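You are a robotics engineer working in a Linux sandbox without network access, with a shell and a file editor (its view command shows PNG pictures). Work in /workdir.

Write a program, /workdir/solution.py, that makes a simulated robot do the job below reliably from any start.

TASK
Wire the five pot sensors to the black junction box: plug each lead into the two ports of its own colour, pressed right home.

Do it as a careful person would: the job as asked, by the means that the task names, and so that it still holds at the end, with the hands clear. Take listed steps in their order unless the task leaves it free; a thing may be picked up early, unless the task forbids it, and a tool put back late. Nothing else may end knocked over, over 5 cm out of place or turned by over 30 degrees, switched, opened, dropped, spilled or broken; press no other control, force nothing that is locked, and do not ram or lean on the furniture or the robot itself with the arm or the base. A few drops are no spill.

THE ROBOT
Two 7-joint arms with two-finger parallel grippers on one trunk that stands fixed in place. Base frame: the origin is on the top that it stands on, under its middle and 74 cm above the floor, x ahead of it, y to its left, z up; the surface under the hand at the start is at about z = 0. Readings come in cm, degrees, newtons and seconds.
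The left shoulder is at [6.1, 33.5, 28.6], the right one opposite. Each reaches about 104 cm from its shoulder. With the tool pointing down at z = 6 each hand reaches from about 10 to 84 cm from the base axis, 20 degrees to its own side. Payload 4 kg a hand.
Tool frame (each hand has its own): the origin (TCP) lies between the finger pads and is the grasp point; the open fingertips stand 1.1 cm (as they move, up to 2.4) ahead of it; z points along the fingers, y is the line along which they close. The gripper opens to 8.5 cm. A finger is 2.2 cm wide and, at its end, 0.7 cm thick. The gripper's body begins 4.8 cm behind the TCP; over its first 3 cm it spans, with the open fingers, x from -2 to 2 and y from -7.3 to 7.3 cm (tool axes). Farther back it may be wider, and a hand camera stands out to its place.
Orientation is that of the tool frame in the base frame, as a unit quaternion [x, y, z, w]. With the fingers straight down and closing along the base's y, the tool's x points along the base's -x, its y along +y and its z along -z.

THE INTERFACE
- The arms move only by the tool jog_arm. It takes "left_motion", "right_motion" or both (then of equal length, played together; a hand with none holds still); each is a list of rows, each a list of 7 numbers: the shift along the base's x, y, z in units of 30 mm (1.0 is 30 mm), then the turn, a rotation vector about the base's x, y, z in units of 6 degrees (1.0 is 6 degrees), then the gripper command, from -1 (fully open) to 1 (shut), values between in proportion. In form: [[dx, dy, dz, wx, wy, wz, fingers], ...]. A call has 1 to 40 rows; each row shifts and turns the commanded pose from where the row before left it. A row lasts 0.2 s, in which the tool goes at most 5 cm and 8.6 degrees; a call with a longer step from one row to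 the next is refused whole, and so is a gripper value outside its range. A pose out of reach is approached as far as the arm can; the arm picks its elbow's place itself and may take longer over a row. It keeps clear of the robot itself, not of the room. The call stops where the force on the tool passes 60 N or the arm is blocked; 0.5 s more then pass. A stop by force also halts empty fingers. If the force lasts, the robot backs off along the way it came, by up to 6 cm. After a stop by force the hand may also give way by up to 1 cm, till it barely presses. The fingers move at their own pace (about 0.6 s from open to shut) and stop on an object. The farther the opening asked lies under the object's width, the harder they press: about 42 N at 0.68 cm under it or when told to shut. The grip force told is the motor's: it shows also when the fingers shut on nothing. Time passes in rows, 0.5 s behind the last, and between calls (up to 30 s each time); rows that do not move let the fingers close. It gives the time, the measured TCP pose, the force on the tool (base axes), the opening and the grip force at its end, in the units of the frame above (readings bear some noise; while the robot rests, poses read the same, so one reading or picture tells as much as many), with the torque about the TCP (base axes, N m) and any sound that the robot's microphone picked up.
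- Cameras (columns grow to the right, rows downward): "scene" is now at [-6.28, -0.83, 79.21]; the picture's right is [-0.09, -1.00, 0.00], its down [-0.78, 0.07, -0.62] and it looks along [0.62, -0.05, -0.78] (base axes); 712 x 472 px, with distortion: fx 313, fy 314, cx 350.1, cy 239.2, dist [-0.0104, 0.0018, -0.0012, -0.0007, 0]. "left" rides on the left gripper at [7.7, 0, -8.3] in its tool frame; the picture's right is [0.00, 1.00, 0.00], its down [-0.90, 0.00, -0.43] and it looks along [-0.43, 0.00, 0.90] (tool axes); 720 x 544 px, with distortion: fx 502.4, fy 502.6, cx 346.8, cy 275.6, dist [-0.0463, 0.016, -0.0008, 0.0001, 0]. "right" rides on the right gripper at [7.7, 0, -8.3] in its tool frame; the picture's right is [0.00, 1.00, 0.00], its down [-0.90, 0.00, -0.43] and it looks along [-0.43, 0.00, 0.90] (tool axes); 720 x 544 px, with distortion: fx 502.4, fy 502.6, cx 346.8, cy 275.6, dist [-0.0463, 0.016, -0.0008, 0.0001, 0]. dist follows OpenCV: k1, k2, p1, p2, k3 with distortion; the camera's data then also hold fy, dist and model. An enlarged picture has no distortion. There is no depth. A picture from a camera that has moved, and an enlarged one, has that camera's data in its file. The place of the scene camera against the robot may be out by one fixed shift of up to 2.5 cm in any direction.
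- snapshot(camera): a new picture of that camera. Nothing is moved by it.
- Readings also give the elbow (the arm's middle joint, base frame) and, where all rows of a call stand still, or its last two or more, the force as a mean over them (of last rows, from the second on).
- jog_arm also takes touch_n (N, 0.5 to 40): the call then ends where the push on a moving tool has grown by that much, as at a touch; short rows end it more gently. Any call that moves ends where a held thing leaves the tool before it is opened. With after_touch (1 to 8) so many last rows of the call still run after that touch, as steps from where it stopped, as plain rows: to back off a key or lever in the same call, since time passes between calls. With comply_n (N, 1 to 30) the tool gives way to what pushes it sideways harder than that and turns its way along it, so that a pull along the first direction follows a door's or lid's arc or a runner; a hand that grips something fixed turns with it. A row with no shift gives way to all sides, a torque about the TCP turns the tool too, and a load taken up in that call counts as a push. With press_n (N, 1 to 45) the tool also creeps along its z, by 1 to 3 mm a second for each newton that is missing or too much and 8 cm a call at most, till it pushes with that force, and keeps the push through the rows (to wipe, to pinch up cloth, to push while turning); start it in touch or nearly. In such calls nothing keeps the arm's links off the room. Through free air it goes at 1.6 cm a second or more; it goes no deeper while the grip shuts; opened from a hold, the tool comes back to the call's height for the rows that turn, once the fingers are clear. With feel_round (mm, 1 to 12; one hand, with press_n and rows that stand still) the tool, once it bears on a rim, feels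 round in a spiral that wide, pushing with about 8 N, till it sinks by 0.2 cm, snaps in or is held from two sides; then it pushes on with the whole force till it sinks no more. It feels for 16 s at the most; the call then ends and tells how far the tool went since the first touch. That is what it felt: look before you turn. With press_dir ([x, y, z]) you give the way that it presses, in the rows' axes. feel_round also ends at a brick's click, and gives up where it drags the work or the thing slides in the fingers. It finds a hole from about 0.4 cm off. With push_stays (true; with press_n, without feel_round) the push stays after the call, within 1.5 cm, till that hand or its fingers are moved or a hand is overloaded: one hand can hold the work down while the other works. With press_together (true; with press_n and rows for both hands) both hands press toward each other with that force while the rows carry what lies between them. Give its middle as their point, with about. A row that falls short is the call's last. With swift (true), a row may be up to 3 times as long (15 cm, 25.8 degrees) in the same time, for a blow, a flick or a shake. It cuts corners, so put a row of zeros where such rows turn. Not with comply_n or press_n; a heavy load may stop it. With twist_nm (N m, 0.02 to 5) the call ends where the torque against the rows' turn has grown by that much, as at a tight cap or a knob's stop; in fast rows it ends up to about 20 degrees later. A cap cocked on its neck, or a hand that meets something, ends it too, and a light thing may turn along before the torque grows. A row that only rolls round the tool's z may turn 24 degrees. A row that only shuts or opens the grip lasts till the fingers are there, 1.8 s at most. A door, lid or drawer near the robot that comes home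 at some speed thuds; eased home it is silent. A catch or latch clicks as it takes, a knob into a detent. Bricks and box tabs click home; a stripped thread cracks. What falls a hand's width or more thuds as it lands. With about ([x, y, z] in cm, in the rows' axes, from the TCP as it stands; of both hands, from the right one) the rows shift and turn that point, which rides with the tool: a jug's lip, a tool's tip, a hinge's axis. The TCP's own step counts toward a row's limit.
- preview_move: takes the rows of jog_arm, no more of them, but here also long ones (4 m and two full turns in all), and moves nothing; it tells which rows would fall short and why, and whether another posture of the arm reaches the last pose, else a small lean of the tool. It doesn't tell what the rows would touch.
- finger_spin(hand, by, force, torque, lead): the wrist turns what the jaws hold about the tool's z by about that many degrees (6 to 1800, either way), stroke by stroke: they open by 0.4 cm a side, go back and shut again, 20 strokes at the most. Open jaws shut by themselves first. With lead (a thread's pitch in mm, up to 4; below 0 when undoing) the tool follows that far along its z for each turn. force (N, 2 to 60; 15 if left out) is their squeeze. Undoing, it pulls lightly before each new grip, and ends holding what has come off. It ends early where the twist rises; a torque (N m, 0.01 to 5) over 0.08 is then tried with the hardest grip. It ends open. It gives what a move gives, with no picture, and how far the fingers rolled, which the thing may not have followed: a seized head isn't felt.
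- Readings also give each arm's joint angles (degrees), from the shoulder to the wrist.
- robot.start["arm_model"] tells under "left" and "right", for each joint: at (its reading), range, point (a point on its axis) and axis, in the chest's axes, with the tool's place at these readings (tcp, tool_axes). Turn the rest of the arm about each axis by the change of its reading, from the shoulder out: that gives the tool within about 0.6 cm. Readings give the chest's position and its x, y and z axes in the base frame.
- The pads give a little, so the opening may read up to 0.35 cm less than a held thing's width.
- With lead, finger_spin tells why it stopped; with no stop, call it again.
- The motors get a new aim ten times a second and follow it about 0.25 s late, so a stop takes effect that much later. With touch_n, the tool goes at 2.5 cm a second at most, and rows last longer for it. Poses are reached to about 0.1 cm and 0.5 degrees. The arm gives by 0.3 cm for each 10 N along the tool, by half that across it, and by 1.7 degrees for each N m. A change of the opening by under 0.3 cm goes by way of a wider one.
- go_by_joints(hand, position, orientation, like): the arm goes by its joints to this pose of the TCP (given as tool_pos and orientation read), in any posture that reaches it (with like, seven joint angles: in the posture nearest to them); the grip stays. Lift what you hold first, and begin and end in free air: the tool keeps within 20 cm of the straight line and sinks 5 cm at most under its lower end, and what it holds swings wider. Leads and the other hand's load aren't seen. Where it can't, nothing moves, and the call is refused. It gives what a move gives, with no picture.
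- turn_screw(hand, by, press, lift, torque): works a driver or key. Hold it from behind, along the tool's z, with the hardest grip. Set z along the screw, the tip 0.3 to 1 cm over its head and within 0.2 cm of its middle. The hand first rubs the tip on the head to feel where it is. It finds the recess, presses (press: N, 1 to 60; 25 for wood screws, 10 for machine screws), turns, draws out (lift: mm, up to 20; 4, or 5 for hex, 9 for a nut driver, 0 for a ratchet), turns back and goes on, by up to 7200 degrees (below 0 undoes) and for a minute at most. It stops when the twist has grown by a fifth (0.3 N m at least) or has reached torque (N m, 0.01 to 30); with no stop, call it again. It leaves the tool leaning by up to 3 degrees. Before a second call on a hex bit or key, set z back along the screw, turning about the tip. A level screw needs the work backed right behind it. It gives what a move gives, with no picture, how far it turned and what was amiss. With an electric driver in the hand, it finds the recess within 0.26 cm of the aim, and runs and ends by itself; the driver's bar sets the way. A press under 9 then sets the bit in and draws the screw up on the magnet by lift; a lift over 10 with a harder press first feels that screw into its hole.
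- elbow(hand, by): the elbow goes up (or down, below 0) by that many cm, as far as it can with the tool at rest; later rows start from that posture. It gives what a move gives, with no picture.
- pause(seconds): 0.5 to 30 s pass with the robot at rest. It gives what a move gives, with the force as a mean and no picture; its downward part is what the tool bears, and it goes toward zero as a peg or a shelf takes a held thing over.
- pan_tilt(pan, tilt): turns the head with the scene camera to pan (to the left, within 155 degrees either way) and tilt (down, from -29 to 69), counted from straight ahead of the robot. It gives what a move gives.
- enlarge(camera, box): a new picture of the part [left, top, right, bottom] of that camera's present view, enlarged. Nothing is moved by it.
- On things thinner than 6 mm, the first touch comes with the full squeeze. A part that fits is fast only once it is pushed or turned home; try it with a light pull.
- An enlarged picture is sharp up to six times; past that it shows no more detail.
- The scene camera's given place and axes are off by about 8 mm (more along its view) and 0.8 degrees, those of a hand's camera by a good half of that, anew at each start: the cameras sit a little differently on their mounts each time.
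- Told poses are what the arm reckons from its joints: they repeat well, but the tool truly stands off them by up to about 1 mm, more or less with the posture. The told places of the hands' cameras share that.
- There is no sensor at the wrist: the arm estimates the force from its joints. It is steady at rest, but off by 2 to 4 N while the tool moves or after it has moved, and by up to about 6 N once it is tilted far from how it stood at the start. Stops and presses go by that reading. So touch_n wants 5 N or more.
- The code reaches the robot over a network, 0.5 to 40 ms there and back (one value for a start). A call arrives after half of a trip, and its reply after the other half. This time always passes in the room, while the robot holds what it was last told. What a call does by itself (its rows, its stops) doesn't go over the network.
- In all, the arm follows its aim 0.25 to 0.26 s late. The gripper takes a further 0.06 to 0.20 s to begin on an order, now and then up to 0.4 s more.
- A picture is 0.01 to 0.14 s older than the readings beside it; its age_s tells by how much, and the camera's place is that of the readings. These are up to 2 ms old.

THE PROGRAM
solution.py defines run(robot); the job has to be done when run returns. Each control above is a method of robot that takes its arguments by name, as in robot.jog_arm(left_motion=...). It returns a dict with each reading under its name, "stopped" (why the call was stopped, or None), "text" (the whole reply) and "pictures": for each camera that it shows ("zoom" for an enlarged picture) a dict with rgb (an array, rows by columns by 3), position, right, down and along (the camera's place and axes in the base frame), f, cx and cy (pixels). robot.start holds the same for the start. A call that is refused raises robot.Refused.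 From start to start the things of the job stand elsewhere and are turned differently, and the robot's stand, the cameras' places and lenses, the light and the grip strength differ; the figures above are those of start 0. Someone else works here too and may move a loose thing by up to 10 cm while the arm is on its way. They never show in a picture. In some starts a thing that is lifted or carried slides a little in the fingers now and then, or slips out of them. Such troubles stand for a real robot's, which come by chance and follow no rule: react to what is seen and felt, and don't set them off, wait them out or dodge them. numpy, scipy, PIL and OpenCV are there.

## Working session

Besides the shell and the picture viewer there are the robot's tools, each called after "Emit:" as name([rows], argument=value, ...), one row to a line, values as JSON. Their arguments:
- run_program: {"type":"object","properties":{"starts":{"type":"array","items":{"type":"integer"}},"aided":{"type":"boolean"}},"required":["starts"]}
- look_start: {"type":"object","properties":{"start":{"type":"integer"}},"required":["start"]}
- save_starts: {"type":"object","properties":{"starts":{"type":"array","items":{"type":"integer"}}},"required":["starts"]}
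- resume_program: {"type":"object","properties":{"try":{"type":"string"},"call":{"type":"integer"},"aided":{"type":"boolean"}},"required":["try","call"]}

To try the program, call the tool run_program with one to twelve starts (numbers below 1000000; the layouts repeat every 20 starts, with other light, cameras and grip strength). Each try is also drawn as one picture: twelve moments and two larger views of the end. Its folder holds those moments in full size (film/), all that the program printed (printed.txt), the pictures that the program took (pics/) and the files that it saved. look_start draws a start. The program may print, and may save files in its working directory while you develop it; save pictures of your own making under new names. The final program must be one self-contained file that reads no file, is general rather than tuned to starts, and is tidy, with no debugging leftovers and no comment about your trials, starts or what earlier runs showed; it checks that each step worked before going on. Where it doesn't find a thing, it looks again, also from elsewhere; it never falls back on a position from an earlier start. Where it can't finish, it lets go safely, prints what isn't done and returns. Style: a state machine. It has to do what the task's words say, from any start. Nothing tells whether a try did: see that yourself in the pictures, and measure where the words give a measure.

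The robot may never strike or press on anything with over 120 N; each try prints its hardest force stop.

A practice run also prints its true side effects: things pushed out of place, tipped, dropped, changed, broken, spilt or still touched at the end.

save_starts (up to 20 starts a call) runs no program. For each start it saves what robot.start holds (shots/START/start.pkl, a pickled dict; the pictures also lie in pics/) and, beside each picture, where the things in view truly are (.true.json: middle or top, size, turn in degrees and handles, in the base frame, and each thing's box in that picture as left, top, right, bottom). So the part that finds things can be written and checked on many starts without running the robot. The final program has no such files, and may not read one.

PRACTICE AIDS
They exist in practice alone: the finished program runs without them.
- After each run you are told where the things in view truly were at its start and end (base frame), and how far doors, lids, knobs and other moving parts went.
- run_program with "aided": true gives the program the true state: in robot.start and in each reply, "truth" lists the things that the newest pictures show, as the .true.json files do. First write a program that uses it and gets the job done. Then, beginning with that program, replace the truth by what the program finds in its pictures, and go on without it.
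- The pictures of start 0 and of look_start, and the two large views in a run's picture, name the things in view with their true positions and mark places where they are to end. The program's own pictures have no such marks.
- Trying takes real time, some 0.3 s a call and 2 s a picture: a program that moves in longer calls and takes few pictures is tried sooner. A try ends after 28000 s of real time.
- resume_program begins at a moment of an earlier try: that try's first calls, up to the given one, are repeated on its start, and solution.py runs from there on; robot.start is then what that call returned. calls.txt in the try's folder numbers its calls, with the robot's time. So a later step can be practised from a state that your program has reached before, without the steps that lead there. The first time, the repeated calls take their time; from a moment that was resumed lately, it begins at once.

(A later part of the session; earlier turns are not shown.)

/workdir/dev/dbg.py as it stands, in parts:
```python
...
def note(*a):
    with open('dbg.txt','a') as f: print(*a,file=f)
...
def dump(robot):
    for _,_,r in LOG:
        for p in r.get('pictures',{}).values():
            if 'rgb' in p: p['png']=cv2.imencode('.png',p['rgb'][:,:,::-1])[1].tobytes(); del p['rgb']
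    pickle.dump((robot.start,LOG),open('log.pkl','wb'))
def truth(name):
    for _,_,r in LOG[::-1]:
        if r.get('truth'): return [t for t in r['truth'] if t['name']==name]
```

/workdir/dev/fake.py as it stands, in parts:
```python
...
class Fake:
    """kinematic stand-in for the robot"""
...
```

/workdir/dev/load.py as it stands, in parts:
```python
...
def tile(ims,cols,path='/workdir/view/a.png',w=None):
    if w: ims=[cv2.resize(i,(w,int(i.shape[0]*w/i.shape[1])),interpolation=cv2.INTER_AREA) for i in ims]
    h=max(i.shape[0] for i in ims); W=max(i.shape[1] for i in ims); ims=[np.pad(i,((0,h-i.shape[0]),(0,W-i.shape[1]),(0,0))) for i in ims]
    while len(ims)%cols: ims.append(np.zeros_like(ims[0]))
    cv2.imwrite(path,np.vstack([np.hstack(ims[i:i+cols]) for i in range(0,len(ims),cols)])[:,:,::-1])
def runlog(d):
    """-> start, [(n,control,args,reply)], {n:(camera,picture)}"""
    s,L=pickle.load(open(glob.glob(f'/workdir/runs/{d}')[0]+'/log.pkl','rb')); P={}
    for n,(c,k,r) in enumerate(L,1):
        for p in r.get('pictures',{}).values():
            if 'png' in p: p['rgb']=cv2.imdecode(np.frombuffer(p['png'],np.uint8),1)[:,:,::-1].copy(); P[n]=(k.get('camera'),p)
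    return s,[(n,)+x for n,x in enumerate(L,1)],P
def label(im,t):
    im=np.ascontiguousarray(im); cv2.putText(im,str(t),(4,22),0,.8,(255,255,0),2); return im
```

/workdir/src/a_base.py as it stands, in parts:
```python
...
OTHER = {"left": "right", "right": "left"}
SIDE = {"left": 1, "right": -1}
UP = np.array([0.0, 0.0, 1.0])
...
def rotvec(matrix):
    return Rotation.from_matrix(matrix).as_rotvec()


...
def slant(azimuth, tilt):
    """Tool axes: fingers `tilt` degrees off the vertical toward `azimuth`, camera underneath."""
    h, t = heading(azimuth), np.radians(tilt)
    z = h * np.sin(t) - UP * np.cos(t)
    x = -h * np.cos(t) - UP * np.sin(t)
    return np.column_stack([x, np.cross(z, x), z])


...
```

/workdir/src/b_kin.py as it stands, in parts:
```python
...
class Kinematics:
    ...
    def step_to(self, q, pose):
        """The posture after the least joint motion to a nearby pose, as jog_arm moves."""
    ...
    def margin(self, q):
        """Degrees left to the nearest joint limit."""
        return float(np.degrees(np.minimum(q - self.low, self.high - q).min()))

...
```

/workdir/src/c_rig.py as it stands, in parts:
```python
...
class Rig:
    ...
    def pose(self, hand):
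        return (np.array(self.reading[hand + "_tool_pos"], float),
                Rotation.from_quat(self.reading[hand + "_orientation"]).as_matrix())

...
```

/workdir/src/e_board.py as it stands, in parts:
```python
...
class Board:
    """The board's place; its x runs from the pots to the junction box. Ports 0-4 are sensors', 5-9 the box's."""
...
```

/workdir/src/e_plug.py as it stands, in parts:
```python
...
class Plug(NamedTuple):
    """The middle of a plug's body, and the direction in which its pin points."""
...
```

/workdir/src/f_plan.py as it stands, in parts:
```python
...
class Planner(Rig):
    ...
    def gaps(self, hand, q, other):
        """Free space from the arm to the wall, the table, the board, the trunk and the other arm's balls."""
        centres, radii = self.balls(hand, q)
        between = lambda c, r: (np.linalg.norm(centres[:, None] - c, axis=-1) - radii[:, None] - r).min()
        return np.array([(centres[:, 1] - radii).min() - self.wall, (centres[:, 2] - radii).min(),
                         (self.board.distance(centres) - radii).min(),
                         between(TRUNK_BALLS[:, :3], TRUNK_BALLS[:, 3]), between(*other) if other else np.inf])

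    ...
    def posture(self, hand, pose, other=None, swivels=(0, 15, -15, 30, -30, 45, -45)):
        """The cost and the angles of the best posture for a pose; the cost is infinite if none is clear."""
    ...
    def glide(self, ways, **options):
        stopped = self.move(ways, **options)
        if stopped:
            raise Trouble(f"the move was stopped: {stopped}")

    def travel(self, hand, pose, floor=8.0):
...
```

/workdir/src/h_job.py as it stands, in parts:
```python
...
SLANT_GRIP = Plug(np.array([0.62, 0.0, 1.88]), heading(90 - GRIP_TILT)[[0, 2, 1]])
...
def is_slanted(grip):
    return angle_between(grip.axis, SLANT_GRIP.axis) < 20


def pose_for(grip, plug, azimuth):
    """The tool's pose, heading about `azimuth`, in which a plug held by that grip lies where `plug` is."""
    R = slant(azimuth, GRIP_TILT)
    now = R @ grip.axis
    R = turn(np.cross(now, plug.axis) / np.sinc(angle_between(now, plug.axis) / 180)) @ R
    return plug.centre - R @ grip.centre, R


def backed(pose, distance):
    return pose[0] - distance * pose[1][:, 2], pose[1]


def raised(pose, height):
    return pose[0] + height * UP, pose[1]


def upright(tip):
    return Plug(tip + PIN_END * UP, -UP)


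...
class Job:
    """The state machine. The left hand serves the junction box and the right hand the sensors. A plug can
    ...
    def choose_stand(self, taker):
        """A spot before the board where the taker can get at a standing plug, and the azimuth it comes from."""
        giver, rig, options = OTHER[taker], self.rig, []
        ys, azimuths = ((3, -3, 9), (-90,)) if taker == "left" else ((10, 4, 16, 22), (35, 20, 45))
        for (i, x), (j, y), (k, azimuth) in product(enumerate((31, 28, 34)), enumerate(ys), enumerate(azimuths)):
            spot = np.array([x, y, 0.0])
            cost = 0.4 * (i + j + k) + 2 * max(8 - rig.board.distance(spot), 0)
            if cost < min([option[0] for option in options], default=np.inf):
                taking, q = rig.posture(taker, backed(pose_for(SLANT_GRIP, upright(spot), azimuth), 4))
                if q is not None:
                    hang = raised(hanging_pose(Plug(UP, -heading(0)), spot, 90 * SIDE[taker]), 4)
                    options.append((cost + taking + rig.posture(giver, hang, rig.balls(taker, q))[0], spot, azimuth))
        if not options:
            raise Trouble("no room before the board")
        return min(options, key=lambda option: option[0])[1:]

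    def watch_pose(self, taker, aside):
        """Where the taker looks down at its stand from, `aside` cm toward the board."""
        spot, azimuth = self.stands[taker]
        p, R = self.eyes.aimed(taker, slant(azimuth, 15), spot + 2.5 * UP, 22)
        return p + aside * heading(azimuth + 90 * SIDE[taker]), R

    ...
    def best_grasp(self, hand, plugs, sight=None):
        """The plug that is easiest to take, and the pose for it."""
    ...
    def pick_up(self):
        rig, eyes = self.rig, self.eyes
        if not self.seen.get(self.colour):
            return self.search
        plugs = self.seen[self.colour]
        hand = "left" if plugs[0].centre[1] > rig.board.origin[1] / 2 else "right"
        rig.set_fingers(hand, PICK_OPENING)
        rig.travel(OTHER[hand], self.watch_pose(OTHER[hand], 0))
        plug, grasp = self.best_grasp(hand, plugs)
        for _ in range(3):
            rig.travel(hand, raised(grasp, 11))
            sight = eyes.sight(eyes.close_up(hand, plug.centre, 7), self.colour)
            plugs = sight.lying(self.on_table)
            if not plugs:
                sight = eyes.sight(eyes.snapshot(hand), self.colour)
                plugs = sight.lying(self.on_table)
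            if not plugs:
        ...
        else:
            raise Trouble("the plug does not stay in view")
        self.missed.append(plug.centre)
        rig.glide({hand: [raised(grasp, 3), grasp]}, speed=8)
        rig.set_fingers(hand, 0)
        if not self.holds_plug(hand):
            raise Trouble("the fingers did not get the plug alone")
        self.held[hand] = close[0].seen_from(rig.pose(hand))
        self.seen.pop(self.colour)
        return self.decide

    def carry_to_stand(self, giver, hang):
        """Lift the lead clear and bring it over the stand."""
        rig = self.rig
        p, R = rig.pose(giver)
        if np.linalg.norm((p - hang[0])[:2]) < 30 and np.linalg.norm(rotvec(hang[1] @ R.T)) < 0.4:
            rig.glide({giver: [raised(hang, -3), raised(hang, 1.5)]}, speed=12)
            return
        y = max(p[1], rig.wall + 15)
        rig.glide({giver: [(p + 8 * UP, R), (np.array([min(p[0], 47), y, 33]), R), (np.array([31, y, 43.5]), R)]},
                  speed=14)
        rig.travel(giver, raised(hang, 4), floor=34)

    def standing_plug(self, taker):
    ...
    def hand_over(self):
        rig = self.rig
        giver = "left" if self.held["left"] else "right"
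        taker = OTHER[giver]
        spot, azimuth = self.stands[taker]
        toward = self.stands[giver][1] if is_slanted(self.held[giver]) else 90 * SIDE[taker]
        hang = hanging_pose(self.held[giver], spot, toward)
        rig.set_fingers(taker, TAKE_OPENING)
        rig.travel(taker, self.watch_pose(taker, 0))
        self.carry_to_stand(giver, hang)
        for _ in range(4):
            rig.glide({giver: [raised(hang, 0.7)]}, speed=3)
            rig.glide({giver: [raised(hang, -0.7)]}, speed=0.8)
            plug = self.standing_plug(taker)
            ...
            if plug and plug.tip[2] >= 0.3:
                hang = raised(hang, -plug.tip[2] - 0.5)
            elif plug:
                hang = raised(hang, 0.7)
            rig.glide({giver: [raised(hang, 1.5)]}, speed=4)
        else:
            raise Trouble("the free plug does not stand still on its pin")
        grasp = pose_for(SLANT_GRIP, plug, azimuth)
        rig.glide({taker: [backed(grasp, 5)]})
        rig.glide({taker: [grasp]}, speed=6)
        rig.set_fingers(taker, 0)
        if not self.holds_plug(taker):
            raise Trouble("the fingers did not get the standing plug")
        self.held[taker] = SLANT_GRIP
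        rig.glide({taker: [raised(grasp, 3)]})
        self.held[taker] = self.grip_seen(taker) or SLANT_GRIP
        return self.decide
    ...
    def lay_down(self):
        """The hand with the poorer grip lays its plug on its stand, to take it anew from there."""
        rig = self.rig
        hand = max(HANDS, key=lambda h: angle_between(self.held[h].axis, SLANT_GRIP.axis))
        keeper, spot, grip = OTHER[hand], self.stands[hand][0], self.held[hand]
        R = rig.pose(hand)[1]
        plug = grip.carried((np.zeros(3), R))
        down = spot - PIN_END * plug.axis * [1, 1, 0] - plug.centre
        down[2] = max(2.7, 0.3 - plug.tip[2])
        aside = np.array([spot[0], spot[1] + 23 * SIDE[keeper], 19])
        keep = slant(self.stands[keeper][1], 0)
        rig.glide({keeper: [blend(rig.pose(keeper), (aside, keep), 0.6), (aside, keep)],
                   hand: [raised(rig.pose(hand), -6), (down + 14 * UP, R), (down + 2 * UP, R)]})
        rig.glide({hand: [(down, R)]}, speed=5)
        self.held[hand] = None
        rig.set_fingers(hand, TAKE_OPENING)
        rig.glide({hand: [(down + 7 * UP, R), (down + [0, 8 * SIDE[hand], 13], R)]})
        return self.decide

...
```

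```bash
cd /workdir && df -h . | tail -1 && python - <<'E'
import re
s=open('src/h_job.py').read()
s=s.replace("""        rig.travel(OTHER[hand], self.watch_pose(OTHER[hand], 0))
        plug, grasp = self.best_grasp(hand, plugs)""","""        plug, grasp = self.best_grasp(hand, plugs)""")
s=s.replace("""        self.seen.pop(self.colour)
        return self.decide

    def carry_to_stand(self, giver, hang):
        \"\"\"Lift the lead clear and bring it over the stand.\"\"\"
        rig = self.rig
        p, R = rig.pose(giver)
        if np.linalg.norm((p - hang[0])[:2]) < 30 and np.linalg.norm(rotvec(hang[1] @ R.T)) < 0.4:
            rig.glide({giver: [raised(hang, -3), raised(hang, 1.5)]}, speed=12)
            return
        y = max(p[1], rig.wall + 15)
        rig.glide({giver: [(p + 8 * UP, R), (np.array([min(p[0], 47), y, 33]), R), (np.array([31, y, 43.5]), R)]},
                  speed=14)
        rig.travel(giver, raised(hang, 4), floor=34)
""","""        self.seen.pop(self.colour)
        p, R = rig.pose(hand)
        y = max(p[1], rig.wall + 15 if hand == "right" else 38)
        rig.glide({hand: [(p + 8 * UP, R), (np.array([min(p[0], 47), y, 33]), R), (np.array([33, y, 43.5]), R)]},
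                  speed=14)
        return self.decide

    def carry_to_stand(self, giver, hang):
        rig = self.rig
        p, R = rig.pose(giver)
        if p[2] < 30:
            rig.glide({giver: [raised(hang, -3), raised(hang, 1.5)]}, speed=12)
        else:
            rig.travel(giver, raised(hang, 4), floor=34)
""")
s=s.replace("""toward = self.stands[giver][1] if is_slanted(self.held[giver]) else 90 * SIDE[taker]""","""toward = KEEP_AZIMUTH[giver] if is_slanted(self.held[giver]) else 90 * SIDE[taker]""")
s=s.replace("""keep = slant(self.stands[keeper][1], 0)""","""keep = slant(KEEP_AZIMUTH[keeper], 0)""")
s=s.replace("""ROW = {""","""KEEP_AZIMUTH = {"left": -90.0, "right": 0.0}
ROW = {""")
s=s.replace("""        rig.glide({taker: [backed(grasp, 5)]})""","""        rig.travel(taker, backed(grasp, 5), floor=1)""")
open('src/h_job.py','w').write(s)
E
cd dev && cat > t7.py <<'E'
# posture quality over candidate stands
from fake import *
f=Fake(0,False); J=Job(f); g=J.rig; g.board=Board(54,4,0); g.wall=-46
for taker,azs,ys in (('right',(0,15,30,45),(4,10,16,22,28)),('left',(-80,-90,-105,-120),(-9,-3,3,9))):
  for x in (31,35):
    for y in ys:
        row=[]
        for az in azs:
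            spot=np.array([x,y,0.]); J.stands={taker:(spot,az)}
            G=pose_for(SLANT_GRIP,upright(spot),az); q=g.arm[taker].posture(backed(G,5)); qw=g.arm[taker].posture(J.watch_pose(taker,0))
            if q is None or qw is None: row.append(' '*27); continue
            q2=q
            for d in np.linspace(5,0,6): q2=g.arm[taker].step_to(q2,backed(G,d))
            row.append('J6 %3.0f m %2.0f/%2.0f trunk %2.0f/%2.0f'%(np.degrees(q2[5]),g.arm[taker].margin(q2),g.arm[taker].margin(qw),g.gaps(taker,q2,None)[3],g.gaps(taker,qw,None)[3]))
        print(taker[0],x,'%3d'%y,' | '.join(row))
E
python t7.py
```

```text
/dev/vda        252G  2.1G   80G   3% /
r 31   4 J6  31 m 24/34 trunk  1/ 9 | J6  29 m 16/30 trunk  4/10 | J6  32 m  9/27 trunk  7/12 | J6  35 m  5/13 trunk 11/13
r 31  10 J6  36 m 36/45 trunk  0/ 8 | J6  27 m 27/40 trunk  1/ 8 | J6  27 m 20/37 trunk  6/10 | J6  27 m 15/19 trunk  9/11
r 31  16 J6  41 m 48/57 trunk  0/ 6 | J6  30 m 39/52 trunk  0/ 7 | J6  23 m 31/44 trunk  3/ 8 | J6  22 m 25/22 trunk  8/10
r 31  22 J6  47 m 62/58 trunk  0/ 5 | J6  34 m 51/62 trunk  1/ 6 | J6  22 m 42/44 trunk  1/ 7 | J6  17 m 36/24 trunk  6/ 8
r 31  28 J6  55 m 62/49 trunk -0/ 4 | J6  40 m 65/57 trunk  1/ 4 | J6  27 m 55/44 trunk  2/ 5 | J6  14 m 48/25 trunk  3/ 6
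r 35   4 J6  30 m 26/37 trunk  4/11 | J6  28 m 18/33 trunk  7/13 | J6  30 m 12/30 trunk 11/14 |                            
r 35  10 J6  34 m 37/48 trunk  3/10 | J6  26 m 29/43 trunk  4/11 | J6  26 m 22/35 trunk  9/12 | J6  24 m 18/12 trunk 12/13
r 35  16 J6  40 m 50/60 trunk  3/ 8 | J6  28 m 40/55 trunk  3/ 9 | J6  21 m 33/38 trunk  6/10 | J6  19 m 28/16 trunk 11/11
r 35  22 J6  46 m 63/57 trunk  3/ 7 | J6  33 m 53/57 trunk  3/ 7 | J6  20 m 44/39 trunk  4/ 8 | J6  15 m 39/19 trunk  9/10
r 35  28 J6  54 m 63/48 trunk  2/ 6 | J6  39 m 67/56 trunk  3/ 6 | J6  25 m 57/40 trunk  4/ 7 | J6  12 m 51/21 trunk  6/ 8
l 31  -9 J6  30 m 15/33 trunk 16/16 | J6  30 m 18/36 trunk 18/16 | J6  30 m 26/39 trunk 20/17 | J6  38 m 35/44 trunk 21/17
l 31  -3 J6  35 m  7/26 trunk 19/18 | J6  33 m 11/27 trunk 21/18 | J6  32 m 19/31 trunk 22/19 | J6  38 m 28/36 trunk 23/19
l 31   3                             | J6  36 m  6/21 trunk 22/20 | J6  33 m 14/25 trunk 23/21 | J6  38 m 23/29 trunk 24/21
l 31   9                             | J6  36 m  2/15 trunk 24/22 | J6  33 m 11/19 trunk 24/22 | J6  39 m 20/24 trunk 24/23
l 35  -9 J6  28 m 20/37 trunk 18/17 | J6  28 m 24/40 trunk 20/17 | J6  32 m 32/45 trunk 21/18 | J6  42 m 41/50 trunk 22/18
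l 35  -3 J6  32 m 13/30 trunk 20/19 | J6  31 m 18/33 trunk 22/19 | J6  33 m 26/37 trunk 23/20 | J6  42 m 35/42 trunk 23/20
l 35   3 J6  35 m  7/24 trunk 23/21 | J6  33 m 13/26 trunk 24/21 | J6  34 m 21/31 trunk 24/22 | J6  42 m 30/35 trunk 24/22
l 35   9 J6  37 m  4/19 trunk 24/22 | J6  33 m 10/21 trunk 24/23 | J6  36 m 18/26 trunk 24/23 | J6  43 m 27/30 trunk 24/23
```

```bash
cd /workdir && python - <<'E'
s=open('src/h_job.py').read()
s=s.replace("""((3, -3, 9), (-90,)) if taker == "left" else ((10, 4, 16, 22), (35, 20, 45))""","""((-3, 3, -9), (-105, -90, -120)) if taker == "left" else ((16, 10, 22, 4), (40, 30))""")
s=s.replace("""KEEP_AZIMUTH = {"left": -90.0,""","""KEEP_AZIMUTH = {"left": -100.0,""")
open('src/h_job.py','w').write(s)
E
cat > dev/wrap.py <<'E'


import traceback, functools
def _short(v):
    if isinstance(v,Plug): return f"Plug({v.centre},{v.axis})"
    if isinstance(v,(list,tuple)): return '['+', '.join(_short(x) for x in v)+']'
    if callable(v): return v.__name__
    if isinstance(v,(float,np.floating)): return f"{v:.2f}"
    return str(v)
def _truths(J):
    t=truth(f"{J.colour} plug") or []
    return ' '.join(f"{p['centre']}t{p.get('tilt')}" for p in t)
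def _traced(name,state):
    f=getattr(Job,name)
    @functools.wraps(f)
    def g(self,*a,**k):
        if state: note(f"== {self.colour} {name} held={ {h:_short(p) for h,p in self.held.items() if p} }")
        try: r=f(self,*a,**k)
        except Exception as x:
            note(f"** {name} raised {type(x).__name__}: {x}"); raise
        if not state: note(f"-- {name}{a if a and isinstance(a[0],str) else ''} -> {_short(r)} TRUTH {_truths(self)}")
        return r
    setattr(Job,name,g)
for _n in 'survey search pick_up hand_over lay_down plug_in unplug recover finish inspect give_up press_home'.split():
    if hasattr(Job,_n): _traced(_n,True)
for _n in 'standing_plug grip_seen plug_height port_seen'.split():
    if hasattr(Job,_n): _traced(_n,False)
_fit=fit_plug
def fit_plug(sights,plug,prior,*a):
    r=_fit(sights,plug,prior,*a); note(f"   fit {len(sights)} {_short(r)}"); return r
LIMIT=None
_next=Job.next_lead
def next_lead(self):
    if LIMIT and len(self.seated)>=2*LIMIT: return None
    return _next(self)
Job.next_lead=next_lead
def run(robot):
    try: Job(robot).run()
    except Exception: print(traceback.format_exc()[-900:])
    finally: dump(robot)
E
cat > build.sh <<'E'
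#!/bin/bash
cd /workdir
if [ "$1" = final ]; then cat src/*.py > solution.py; else cat src/*.py dev/dbg.py dev/wrap.py > solution.py; [ -n "$1" ] && sed -i "s/^LIMIT=None/LIMIT=$1/" solution.py; fi
python -c "import ast;ast.parse(open('solution.py').read())"
E
chmod +x build.sh; cd dev; python t6.py | cut -c1-420
```

```text
0 t=458 [([31.0, -3.0], -105), ([31.0, 16.0], 40)] {'red hand_over  arms': 1.1, 'white hand_over  arms': 1.1}
1 t=459 [([31.0, -3.0], -105), ([31.0, 16.0], 40)] {'red hand_over  arms': 1.2, 'white hand_over  arms': 1.2, 'blue plug_in left joint': 1.6}
2 t=462 [([31.0, -3.0], -105), ([31.0, 16.0], 40)] {'red hand_over  arms': 1.2, 'white hand_over  arms': 1.2}
3 t=457 [([31.0, -3.0], -105), ([31.0, 16.0], 40)] {'red hand_over  arms': 1.2, 'white hand_over  arms': 1.2, 'blue plug_in left joint': 5.9}
4 t=454 [([31.0, -3.0], -105), ([31.0, 16.0], 40)] {'red hand_over  arms': 1.2, 'white hand_over  arms': 1.2, 'white plug_in  arms': 1.3, 'yellow pick_up  arms': 1.5, 'blue plug_in  arms': 1.9}
5 t=452 [([31.0, -3.0], -105), ([28.0, 16.0], 40)] {'red hand_over  arms': 1.1, 'white hand_over  arms': 1.1}
6 t=454 [([31.0, -3.0], -105), ([31.0, 16.0], 40)] {'red hand_over  arms': 1.3, 'white hand_over  arms': 1.3}
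7 t=450 [([31.0, -3.0], -105), ([31.0, 16.0], 40)] {'red hand_over  arms': 1.1, 'white hand_over  arms': 1.1}
8 t=448 [([31.0, -3.0], -105), ([28.0, 16.0], 40)] {'red hand_over  arms': 1.1, 'white hand_over  arms': 1.1}
9 t=445 [([28.0, 3.0], -120), ([31.0, 16.0], 40)] {'white plug_in  arms': 1.2, 'yellow pick_up  arms': 1.3, 'blue plug_in  arms': 1.0, 'blue plug_in left joint': -0.2}
10 t=452 [([31.0, -3.0], -105), ([31.0, 16.0], 40)] {'red hand_over  arms': 1.2, 'white hand_over  arms': 1.2}
  !!! OUT OF REACH left [69.35 22.42 26.68]
  !!! OUT OF REACH left [69.76 23.36 26.94]
  !!! OUT OF REACH left [69.98 23.86 25.91]
  !!! OUT OF REACH left [71.24 26.68 26.68]
  !!! OUT OF REACH left [71.66 27.62 26.94]
11 t=448 [([31.0, 3.0], -120), ([31.0, 16.0], 40)] {'white plug_in left joint': 2.0, 'yellow pick_up left joint': 2.0, 'yellow hand_over left joint': 2.0, 'yellow plug_in left joint': 3.0, 'blue pick_up left joint': 3.0, 'blue hand_over left joint': 3.0, 'blue plug_in  arms': 0.4, 'blue plug_in left joint': 3.6}
12 t=456 [([31.0, -3.0], -105), ([31.0, 16.0], 40)] {'red hand_over  arms': 1.3, 'white hand_over  arms': 1.3}
13 t=455 [([31.0, -3.0], -105), ([31.0, 16.0], 40)] {'red hand_over  arms': 1.0, 'white hand_over  arms': 1.0, 'blue plug_in left joint': 0.7}
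14 t=456 [([31.0, -3.0], -105), ([28.0, 16.0], 40)] {'red hand_over  arms': 1.2, 'white hand_over  arms': 1.2}
15 t=456 [([31.0, -3.0], -105), ([31.0, 16.0], 40)] {'red hand_over  arms': 1.3, 'white hand_over  arms': 1.3}
16 t=454 [([31.0, -3.0], -105), ([31.0, 16.0], 40)] {'red hand_over  arms': 1.2, 'white hand_over  arms': 1.2, 'blue pick_up right wall': 1.5}
17 t=457 [([31.0, -3.0], -105), ([31.0, 16.0], 40)] {'red hand_over  arms': 1.1, 'white hand_over  arms': 1.1}
18 t=455 [([31.0, -3.0], -105), ([31.0, 16.0], 40)] {'red hand_over  arms': 1.3, 'white hand_over  arms': 1.3}
19 t=457 [([31.0, -3.0], -105), ([31.0, 16.0], 40)] {'red hand_over  arms': 1.2, 'white hand_over  arms': 1.2}
```

```bash
cd /workdir && ./build.sh 2
```

```text
(no output)
```

Emit:
run_program(starts=[61,64,65,69], aided=true)

```text
start 61: the program ran to its end; ended at 136 s after 71 calls; force stops 0; side effects: green lead box is still touched; picture: runs/012_start61/film.png
truly, at the start (base frame, cm): red lead middle [65.8, 36.0, 0.3]; red plug middle [57.8, 28.3, 0.7], turned 126.0 degrees; red plug middle [55.6, 31.6, 0.7], turned 126.0 degrees; yellow lead middle [69.3, -32.6, 0.2]; yellow plug middle [61.0, -40.0, 0.7], turned 118.0 degrees; yellow plug middle [58.9, -36.6, 0.7], turned 120.0 degrees; green lead middle [35.6, -60.2, 0.3]; green plug middle [36.7, -49.2, 0.7], turned -15.0 degrees; green plug middle [40.5, -50.3, 0.7], turned -15.0 degrees; blue lead middle [56.5, -51.9, 0.3]; blue plug middle [48.2, -59.2, 0.7], turned 123.0 degrees; blue plug middle [46.2, -55.8, 0.7], turned 123.0 degrees; white lead middle [47.9, 39.8, 0.3]; white plug middle [38.1, 34.8, 0.7], turned 108.0 degrees; white plug middle [36.9, 38.6, 0.7], turned 108.0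 degrees; sensor bar middle [50.5, -4.9, 2.7], turned 72.0 degrees
truly, at the end (base frame, cm): red lead middle [65.8, 36.0, 0.3]; red plug middle [57.8, 28.3, 0.7], turned 126.0 degrees; red plug middle [55.6, 31.6, 0.7], turned 126.0 degrees; yellow plug middle [58.9, -36.6, 0.7], turned 120.0 degrees; green lead middle [33.0, 16.1, 23.5]; green plug middle [32.0, 15.6, 4.1], turned 98.0 degrees; blue lead middle [56.5, -51.9, 0.3]; white lead middle [47.9, 39.8, 0.3]; white plug middle [38.1, 34.8, 0.7], turned 108.0 degrees; white plug middle [36.9, 38.6, 0.7], turned 108.0 degrees; sensor bar middle [50.5, -4.9, 2.7], turned 72.0 degrees
green, hand_over: the free plug does not stand still on its pin

start 64: the program ran to its end; ended at 144 s after 71 calls; force stops 0; side effects: green lead sensor is still touched; green lead is still touched; picture: runs/012_start64/film.png
truly, at the start (base frame, cm): red lead middle [49.0, 42.4, 0.3]; red plug middle [38.0, 41.3, 0.7], turned 88.0 degrees; red plug middle [38.2, 45.3, 0.7], turned 88.0 degrees; yellow lead middle [66.7, -29.7, 0.3]; yellow plug middle [56.3, -33.7, 0.7], turned 102.0 degrees; yellow plug middle [55.6, -29.8, 0.7], turned 102.0 degrees; green lead middle [39.2, -31.5, 0.3]; green plug middle [39.4, -20.4, 0.7], turned -10.0 degrees; green plug middle [43.3, -21.2, 0.7], turned -10.0 degrees; blue lead middle [70.9, -49.5, 0.3]; blue plug middle [60.0, -48.0, 0.7], turned 74.0 degrees; blue plug middle [61.2, -44.2, 0.7], turned 74.0 degrees; white lead middle [51.9, 62.7, 0.3]; white plug middle [41.9, 57.9, 0.7], turned 107.0 degrees; white plug middle [40.9, 61.8, 0.7], turned 107.0 degrees; sensor bar middle [52.5, 12.8, 2.7], turned 91.0 degrees
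truly, at the end (base frame, cm): red lead middle [49.0, 42.4, 0.3]; red plug middle [38.0, 41.3, 0.7], turned 88.0 degrees; red plug middle [38.2, 45.3, 0.7], turned 88.0 degrees; yellow lead middle [66.7, -29.7, 0.3]; yellow plug middle [56.3, -33.7, 0.7], turned 102.0 degrees; yellow plug middle [55.6, -29.8, 0.7], turned 102.0 degrees; green lead middle [28.6, 17.6, 22.7]; green plug middle [28.4, 17.4, 3.1], turned 46.0 degrees; blue plug middle [60.0, -48.0, 0.7], turned 74.0 degrees; blue plug middle [61.2, -44.2, 0.7], turned 74.0 degrees; white lead middle [51.9, 62.7, 0.3]; white plug middle [41.9, 57.9, 0.7], turned 107.0 degrees; white plug middle [40.9, 61.8, 0.7], turned 107.0 degrees; sensor bar middle [52.5, 12.8, 2.7], turned 91.0 degrees
green, hand_over: the free plug does not stand still on its pin

start 65: the program ran to its end; ended at 140 s after 71 calls; force stops 0; side effects: green lead sensor is still touched; green lead is still touched; picture: runs/012_start65/film.png
truly, at the start (base frame, cm): red lead middle [73.6, 47.9, 0.2]; red plug middle [63.2, 44.0, 0.7], turned 99.0 degrees; red plug middle [62.5, 47.9, 0.7], turned 100.0 degrees; yellow lead middle [64.5, -25.6, 0.3]; yellow plug middle [56.7, -33.4, 0.7], turned 127.0 degrees; yellow plug middle [54.4, -30.2, 0.7], turned 127.0 degrees; green lead middle [36.6, -29.1, 0.3]; green plug middle [33.2, -18.5, 0.7], turned 9.0 degrees; green plug middle [37.2, -18.1, 0.7], turned 8.0 degrees; blue lead middle [64.3, -48.0, 0.3]; blue plug middle [53.3, -46.2, 0.7], turned 72.0 degrees; blue plug middle [54.7, -42.5, 0.7], turned 72.0 degrees; white lead middle [55.9, 63.4, 0.3]; white plug middle [44.9, 62.9, 0.7], turned 84.0 degrees; white plug middle [45.4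, 66.9, 0.7], turned 83.0 degrees; sensor bar middle [50.2, 10.1, 2.7], turned 99.0 degrees
truly, at the end (base frame, cm): red lead middle [73.6, 47.9, 0.2]; red plug middle [63.2, 44.0, 0.7], turned 99.0 degrees; red plug middle [62.5, 47.9, 0.7], turned 100.0 degrees; yellow lead middle [64.5, -25.6, 0.3]; yellow plug middle [56.7, -33.4, 0.7], turned 127.0 degrees; yellow plug middle [54.4, -30.2, 0.7], turned 127.0 degrees; green lead middle [25.8, 17.7, 22.8]; green plug middle [25.5, 17.6, 3.2], turned 48.0 degrees; blue lead middle [64.3, -48.0, 0.3]; blue plug middle [53.3, -46.2, 0.7], turned 72.0 degrees; blue plug middle [54.7, -42.5, 0.7], turned 72.0 degrees; white lead middle [55.9, 63.4, 0.3]; white plug middle [44.9, 62.9, 0.7], turned 84.0 degrees; white plug middle [45.4, 66.9, 0.7], turned 83.0 degrees; sensor bar middle [50.2, 10.1, 2.7], turned 99.0 degrees
green, hand_over: the free plug does not stand still on its pin

start 69: the program ran to its end; ended at 136 s after 71 calls; force stops 0; side effects: green lead sensor is still touched; green lead is still touched; picture: runs/012_start69/film.png
truly, at the start (base frame, cm): red lead middle [66.9, 48.5, 0.3]; red plug middle [58.7, 41.0, 0.7], turned 124.0 degrees; red plug middle [56.6, 44.4, 0.7], turned 125.0 degrees; yellow lead middle [55.9, -33.3, 0.3]; yellow plug middle [46.1, -38.4, 0.7], turned 108.0 degrees; yellow plug middle [44.9, -34.5, 0.7], turned 109.0 degrees; green lead middle [37.6, -47.6, 0.3]; green plug middle [35.2, -36.7, 0.7], turned 4.0 degrees; green plug middle [39.2, -36.6, 0.7], turned 3.0 degrees; blue lead middle [62.0, -46.4, 0.3]; blue plug middle [51.8, -50.8, 0.7], turned 105.0 degrees; blue plug middle [50.9, -46.9, 0.7], turned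 105.0 degrees; white lead middle [46.2, 45.7, 0.3]; white plug middle [35.4, 43.0, 0.7], turned 95.0 degrees; white plug middle [35.2, 47.0, 0.7], turned 95.0 degrees; sensor bar middle [50.1, 2.5, 2.7], turned 74.0 degrees
truly, at the end (base frame, cm): red lead middle [66.9, 48.5, 0.3]; red plug middle [58.7, 41.0, 0.7], turned 124.0 degrees; red plug middle [56.6, 44.4, 0.7], turned 125.0 degrees; yellow lead middle [55.9, -33.3, 0.3]; yellow plug middle [46.1, -38.4, 0.7], turned 108.0 degrees; yellow plug middle [44.9, -34.5, 0.7], turned 109.0 degrees; green lead middle [28.9, 17.8, 22.6]; green plug middle [28.6, 17.3, 3.0], turned 33.0 degrees; white lead middle [46.2, 45.7, 0.3]; white plug middle [35.4, 43.0, 0.7], turned 95.0 degrees; white plug middle [35.2, 47.0, 0.7], turned 95.0 degrees; sensor bar middle [50.1, 2.5, 2.7], turned 74.0 degrees
green, hand_over: the free plug does not stand still on its pin
```

```bash
cd /workdir; for s in 61 64; do grep -v '^#' runs/012_start$s/dbg.txt | sed -n '/pick_up/,$p' | cut -c1-230; done; grep '^#' runs/012_start64/dbg.txt | sed -n '20,60p' | cut -c1-170
```

```text
== green pick_up held={}
   fit 1 [Plug([ 36.6  -49.03   0.67],[ 0.28  0.96 -0.  ]), 0.69]
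   fit 1 [Plug([ 40.56 -50.21   0.68],[ 0.27  0.96 -0.01]), 0.74]
   fit 1 [Plug([ 36.71 -49.09   0.68],[ 0.27  0.96 -0.01]), 0.69]
== green hand_over held={'right': 'Plug([0.01 0.05 2.07],[-1.    0.01  0.  ])'}
   fit 1 [Plug([31.12 -3.83  1.83],[-0.01 -0.07 -1.  ]), 0.71]
   fit 2 [Plug([31.04 -3.81  1.97],[-0.05 -0.06 -1.  ]), 0.71]
-- standing_plug('left',) -> Plug([31.04 -3.81  1.97],[-0.05 -0.06 -1.  ]) TRUTH [31.0, -10.9, 36.8]t91 [31.2, -3.6, 2.3]t5
   fit 1 [Plug([31.01 -4.07  5.21],[-0.07 -0.06 -1.  ]), 0.81]
-- grip_seen('left',) -> Plug([0.22 0.07 1.86],[ 0.57 -0.01  0.82]) TRUTH [31.0, -10.9, 36.8]t91 [31.0, -3.6, 5.3]t5
== green lay_down held={'left': 'Plug([0.22 0.07 1.86],[ 0.57 -0.01  0.82])', 'right': 'Plug([0.01 0.05 2.07],[-1.    0.01  0.  ])'}
== green hand_over held={'left': 'Plug([0.22 0.07 1.86],[ 0.57 -0.01  0.82])'}
-- standing_plug('right',) -> None TRUTH [32.2, 15.1, 2.2]t14 [31.9, 20.8, 33.3]t36
-- standing_plug('right',) -> None TRUTH [32.3, 15.4, 2.2]t15 [31.9, 20.9, 33.3]t35
-- standing_plug('right',) -> None TRUTH [32.3, 15.4, 2.2]t15 [31.9, 20.9, 33.3]t35
-- standing_plug('right',) -> None TRUTH [32.2, 15.5, 3.2]t12 [31.9, 20.9, 33.4]t36
** hand_over raised Trouble: the free plug does not stand still on its pin
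== green recover held={'left': 'Plug([0.22 0.07 1.86],[ 0.57 -0.01  0.82])'}
== green finish held={'left': 'Plug([0.22 0.07 1.86],[ 0.57 -0.01  0.82])'}
== green pick_up held={}
   fit 1 [Plug([ 39.43 -20.42   0.68],[ 0.2   0.98 -0.  ]), 0.74]
   fit 1 [Plug([ 43.47 -21.24   0.67],[ 0.21  0.98 -0.  ]), 0.76]
   fit 1 [Plug([ 43.35 -21.11   0.68],[ 0.19  0.98 -0.01]), 0.74]
== green hand_over held={'right': 'Plug([ 0.03 -0.09  2.17],[-1.    0.02  0.01])'}
   fit 1 [Plug([31.26 -4.2   1.44],[ 0.06 -0.11 -0.99]), 0.98]
   fit 2 [Plug([31.36 -3.59  2.3 ],[ 0.03 -0.16 -0.99]), 0.88]
-- standing_plug('left',) -> Plug([31.36 -3.59  2.3 ],[ 0.03 -0.16 -0.99]) TRUTH [31.4, -3.7, 2.3]t7 [30.9, -10.5, 36.7]t91
   fit 1 [Plug([31.33 -3.69  5.32],[ 0.05 -0.19 -0.98]), 0.88]
-- grip_seen('left',) -> Plug([0.47 0.01 2.  ],[0.56 0.01 0.83]) TRUTH [31.3, -3.5, 5.3]t8 [30.9, -10.5, 36.7]t91
== green lay_down held={'left': 'Plug([0.47 0.01 2.  ],[0.56 0.01 0.83])', 'right': 'Plug([ 0.03 -0.09  2.17],[-1.    0.02  0.01])'}
== green hand_over held={'left': 'Plug([0.47 0.01 2.  ],[0.56 0.01 0.83])'}
-- standing_plug('right',) -> None TRUTH [31.9, 20.9, 32.9]t38 [28.5, 17.0, 2.2]t15
-- standing_plug('right',) -> None TRUTH [31.9, 20.9, 33.0]t38 [28.5, 17.1, 2.2]t15
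-- standing_plug('right',) -> None TRUTH [31.9, 20.9, 32.9]t38 [28.4, 17.1, 2.2]t16
-- standing_plug('right',) -> None TRUTH [31.9, 20.8, 32.9]t38 [28.5, 17.0, 2.2]t17
** hand_over raised Trouble: the free plug does not stand still on its pin
== green recover held={'left': 'Plug([0.47 0.01 2.  ],[0.56 0.01 0.83])'}
== green finish held={'left': 'Plug([0.47 0.01 2.  ],[0.56 0.01 0.83])'}
#20 snapshot 1.4s
#21 go_by_joints 6.2s t=47.0 R[50.41, -32.02, 33.44] F[0.0, 0.5, -0.8] w4.05/0.1 J[7, 3, 6, 102, 0, 52, -1]
#22 snapshot 2.0s
#23 jog_arm 1.5s t=48.5 R[37.51, -32.13, 33.97] F[1.8, -0.8, -0.4] w4.05/0.0 J[3, -10, 1, 111, 1, 64, -2]
#24 snapshot 1.3s
#25 jog_arm 3.1s t=52.2 R[37.5, -32.13, 33.97] F[1.9, -0.3, 0.6] w2.84/0.0 J[3, -10, 1, 111, 1, 64, -2]
#26 go_by_joints 7.2s t=58.9 R[39.52, -20.44, 13.71] F[1.6, 0.5, 0.4] w2.84/0.1 J[23, 20, 4, 118, -2, 42, -121]
#27 enlarge 1.8s
#28 jog_arm 1.3s t=60.3 R[43.5, -21.32, 8.58] F[-0.3, 0.0, 0.5] w2.84/0.0 J[20, 30, 4, 114, -3, 36, -117]
#29 enlarge 1.2s
#30 jog_arm 1.6s t=62.0 R[43.27, -21.06, 2.81] F[0.8, -0.4, 2.3] w2.84/0.0 J[20, 37, 3, 117, -4, 26, -116]
#31 jog_arm 1.5s t=63.1 R[43.27, -21.05, 2.85] F[1.3, 0.1, 2.8] w1.4/33.0 J[20, 37, 3, 117, -4, 26, -116]
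#32 jog_arm 11.3s t=67.9 R[33.02, -21.05, 43.44] F[1.2, 3.8, -0.5] w1.4/33.0 J[25, -2, 2, 85, 0, 97, -126]
#33 go_by_joints 20.1s t=75.8 L[31.53, -0.56, 14.88] F[1.7, -1.7, 0.2] w4.05/0.1 J[45, 22, 3, 114, -23, 39, -100]
#34 go_by_joints 26.2s t=85.3 R[30.99, -10.7, 43.47] F[-1.3, -0.2, 1.1] w1.4/33.3 J[44, 3, 3, 80, 0, 97, 49]
#35 jog_arm 6.1s t=87.4 R[31.02, -10.69, 40.25] F[0.2, 2.4, 0.7] w1.4/32.6 J[44, 3, 3, 86, 0, 91, 49]
#36 jog_arm 7.2s t=90.3 R[31.0, -10.67, 38.8] F[0.5, 0.5, 1.7] w1.4/32.8 J[44, 3, 3, 89, 0, 88, 49]
#37 jog_arm 2.8s t=91.1 L[31.57, -0.57, 14.8] F[0.9, -1.5, 1.5] w4.05/0.2 J[45, 23, 3, 114, -23, 40, -100]
#38 enlarge 1.9s
#39 jog_arm 2.0s t=92.2 L[37.38, -2.05, 14.79] F[-0.4, -0.4, -0.6] w4.05/0.1 J[42, 28, 4, 104, -23, 44, -97]
#40 enlarge 1.6s
#41 go_by_joints 10.0s t=97.7 L[32.07, 0.69, 7.68] F[1.3, -1.3, 1.0] w4.05/0.0 J[22, 39, 1, 131, -90, 43, -8]
#42 jog_arm 4.1s t=99.4 L[31.43, -2.78, 4.02] F[2.1, -1.8, -0.6] w4.05/0.0 J[26, 46, -1, 130, -102, 43, 1]
#43 jog_arm 2.4s t=100.5 L[31.43, -2.77, 4.03] F[1.8, -1.2, -0.4] w1.4/33.1 J[26, 46, -1, 130, -103, 43, 1]
#44 jog_arm 2.2s t=101.3 L[31.45, -2.65, 7.08] F[0.4, -1.4, -1.9] w1.4/32.9 J[25, 41, -1, 130, -96, 41, -7]
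#45 enlarge 1.9s
#46 jog_arm 16.3s t=106.3 L[31.03, 38.92, 19.11] F[-0.3, -0.8, 0.6] w1.4/33.0 J[18, 2, 33, 129, -1, 49, -64] R[31.01, 18.21, 4.62] F[-0.3, -0.7, 1.3] w1.36/32.5 J[64, 50,
#47 jog_arm 4.3s t=107.5 R[31.14, 18.26, 3.01] F[0.0, -1.3, 6.2] w1.36/33.4 J[64, 52, 0, 79, 0, 49, 26]
#48 jog_arm 3.4s t=109.0 R[31.13, 18.24, 3.0] F[0.5, 0.4, -0.4] w3.96/0.0 J[64, 52, 0, 79, 0, 49, 26]
#49 jog_arm 4.2s t=110.5 R[31.01, 10.24, 15.45] F[0.5, 2.0, -0.7] w3.96/0.0 J[59, 34, -1, 89, 1, 57, 29]
#50 go_by_joints 11.0s t=117.1 R[28.86, 14.27, 14.83] F[0.8, -0.1, -0.9] w3.96/0.0 J[69, 30, 2, 100, 10, 37, 145]
#51 jog_arm 11.1s t=120.6 L[31.71, 20.25, 36.98] F[1.5, -0.5, -0.1] w1.4/32.3 J[35, -4, 8, 99, 0, 85, -107]
#52 jog_arm 2.6s t=121.5 L[31.77, 20.37, 36.23] F[2.2, -1.3, -0.3] w1.4/33.2 J[35, -4, 9, 100, 0, 84, -107]
#53 jog_arm 8.0s t=124.4 L[31.8, 20.32, 34.81] F[2.0, 0.4, 1.4] w1.4/32.9 J[35, -3, 8, 102, 1, 81, -107]
#54 jog_arm 3.1s t=125.2 R[28.97, 14.28, 14.84] F[0.2, -1.3, 0.6] w3.96/0.0 J[69, 30, 2, 99, 10, 38, 145]
#55 enlarge 1.9s
#56 jog_arm 4.2s t=126.6 L[31.73, 20.3, 36.98] F[2.2, -0.3, -0.9] w1.4/32.9 J[35, -4, 8, 98, 1, 85, -107]
#57 jog_arm 2.7s t=127.5 L[31.73, 20.36, 36.13] F[0.5, 0.7, -0.1] w1.4/32.8 J[35, -4, 8, 100, 0, 84, -106]
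#58 jog_arm 7.9s t=130.2 L[31.77, 20.41, 34.87] F[1.3, -0.1, 0.9] w1.4/33.2 J[34, -4, 8, 102, 0, 81, -106]
#59 jog_arm 2.0s t=131.0 R[28.85, 14.37, 14.86] F[0.6, 1.5, 0.4] w3.96/0.1 J[70, 30, 2, 99, 10, 38, 145]
#60 enlarge 2.1s
```

```bash
cd /workdir/dev && python -c "
from load import *
ims=[]
for d in ('012_start61','012_start64'):
    s,L,P=runlog(d)
    for n in (38,40,45,55): ims.append(label(P[n][1]['rgb'],n))
tile(ims,4,w=400)
"
```

```text
(no output)
```

View /workdir/view/a.png

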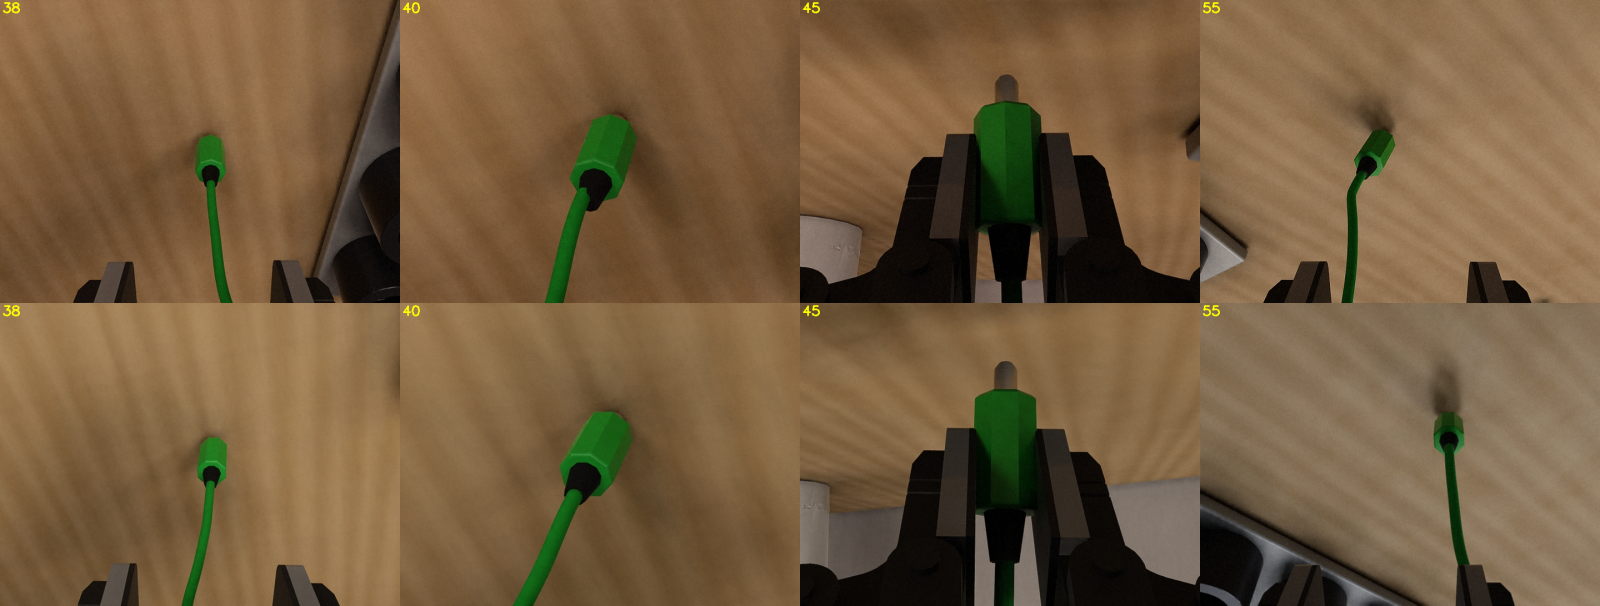

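```bash
cd /workdir && python -c "
import cv2
im=cv2.imread('runs/012_start64/film.png'); print(im.shape)
cv2.imwrite('view/a.png',im[400:])"
```

```text
(1000, 1280, 3)
```

View /workdir/view/a.png

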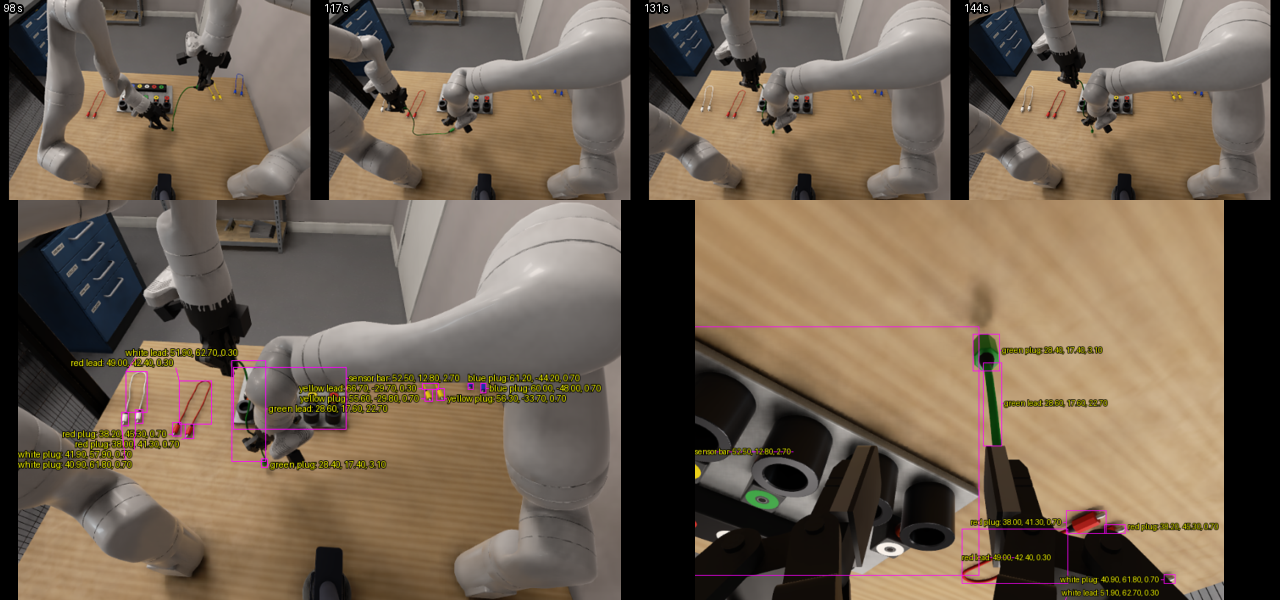

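```bash
cd /workdir/dev && grep -A0 '^#4[34]' ../runs/012_start61/dbg.txt | cut -c1-150; python -c "
from load import *
ims=[]
for d in ('012_start61','012_start64'):
    s,L,P=runlog(d)
    ims.append(P[45][1]['rgb'][:,110:610]); print([t for t in L[44][3]['truth'] if t['name']=='green plug'])
tile(ims,2,w=750)
"
```

```text
#43 jog_arm 2.8s t=92.0 L[31.28, -3.11, 3.78] F[1.5, 3.4, -4.5] w1.48/37.6 J[27, 45, -3, 124, -87, 36, -21]
#44 jog_arm 2.1s t=92.7 L[31.27, -3.1, 6.8] F[-0.4, 0.9, -3.1] w1.48/37.6 J[27, 40, -2, 124, -80, 37, -30]
[{'name': 'green plug', 'centre': [31.0, -10.9, 36.8], 'size': [1.4, 1.4, 4.6], 'yaw': -122.0, 'tilt': 91, 'foot_top_z': [36.0, 37.5]}, {'name': 'green plug', 'centre': [31.0, -3.6, 5.3], 'size': [1.4, 1.4, 4.6], 'yaw': -79.0, 'tilt': 5, 'foot_top_z': [3.0, 7.6]}]
[{'name': 'green plug', 'centre': [31.3, -3.5, 5.3], 'size': [1.4, 1.4, 4.6], 'yaw': -102.0, 'tilt': 8, 'foot_top_z': [2.9, 7.7]}, {'name': 'green plug', 'centre': [30.9, -10.5, 36.7], 'size': [1.4, 1.4, 4.6], 'yaw': -136.0, 'tilt': 91, 'foot_top_z': [35.9, 37.4]}]
```

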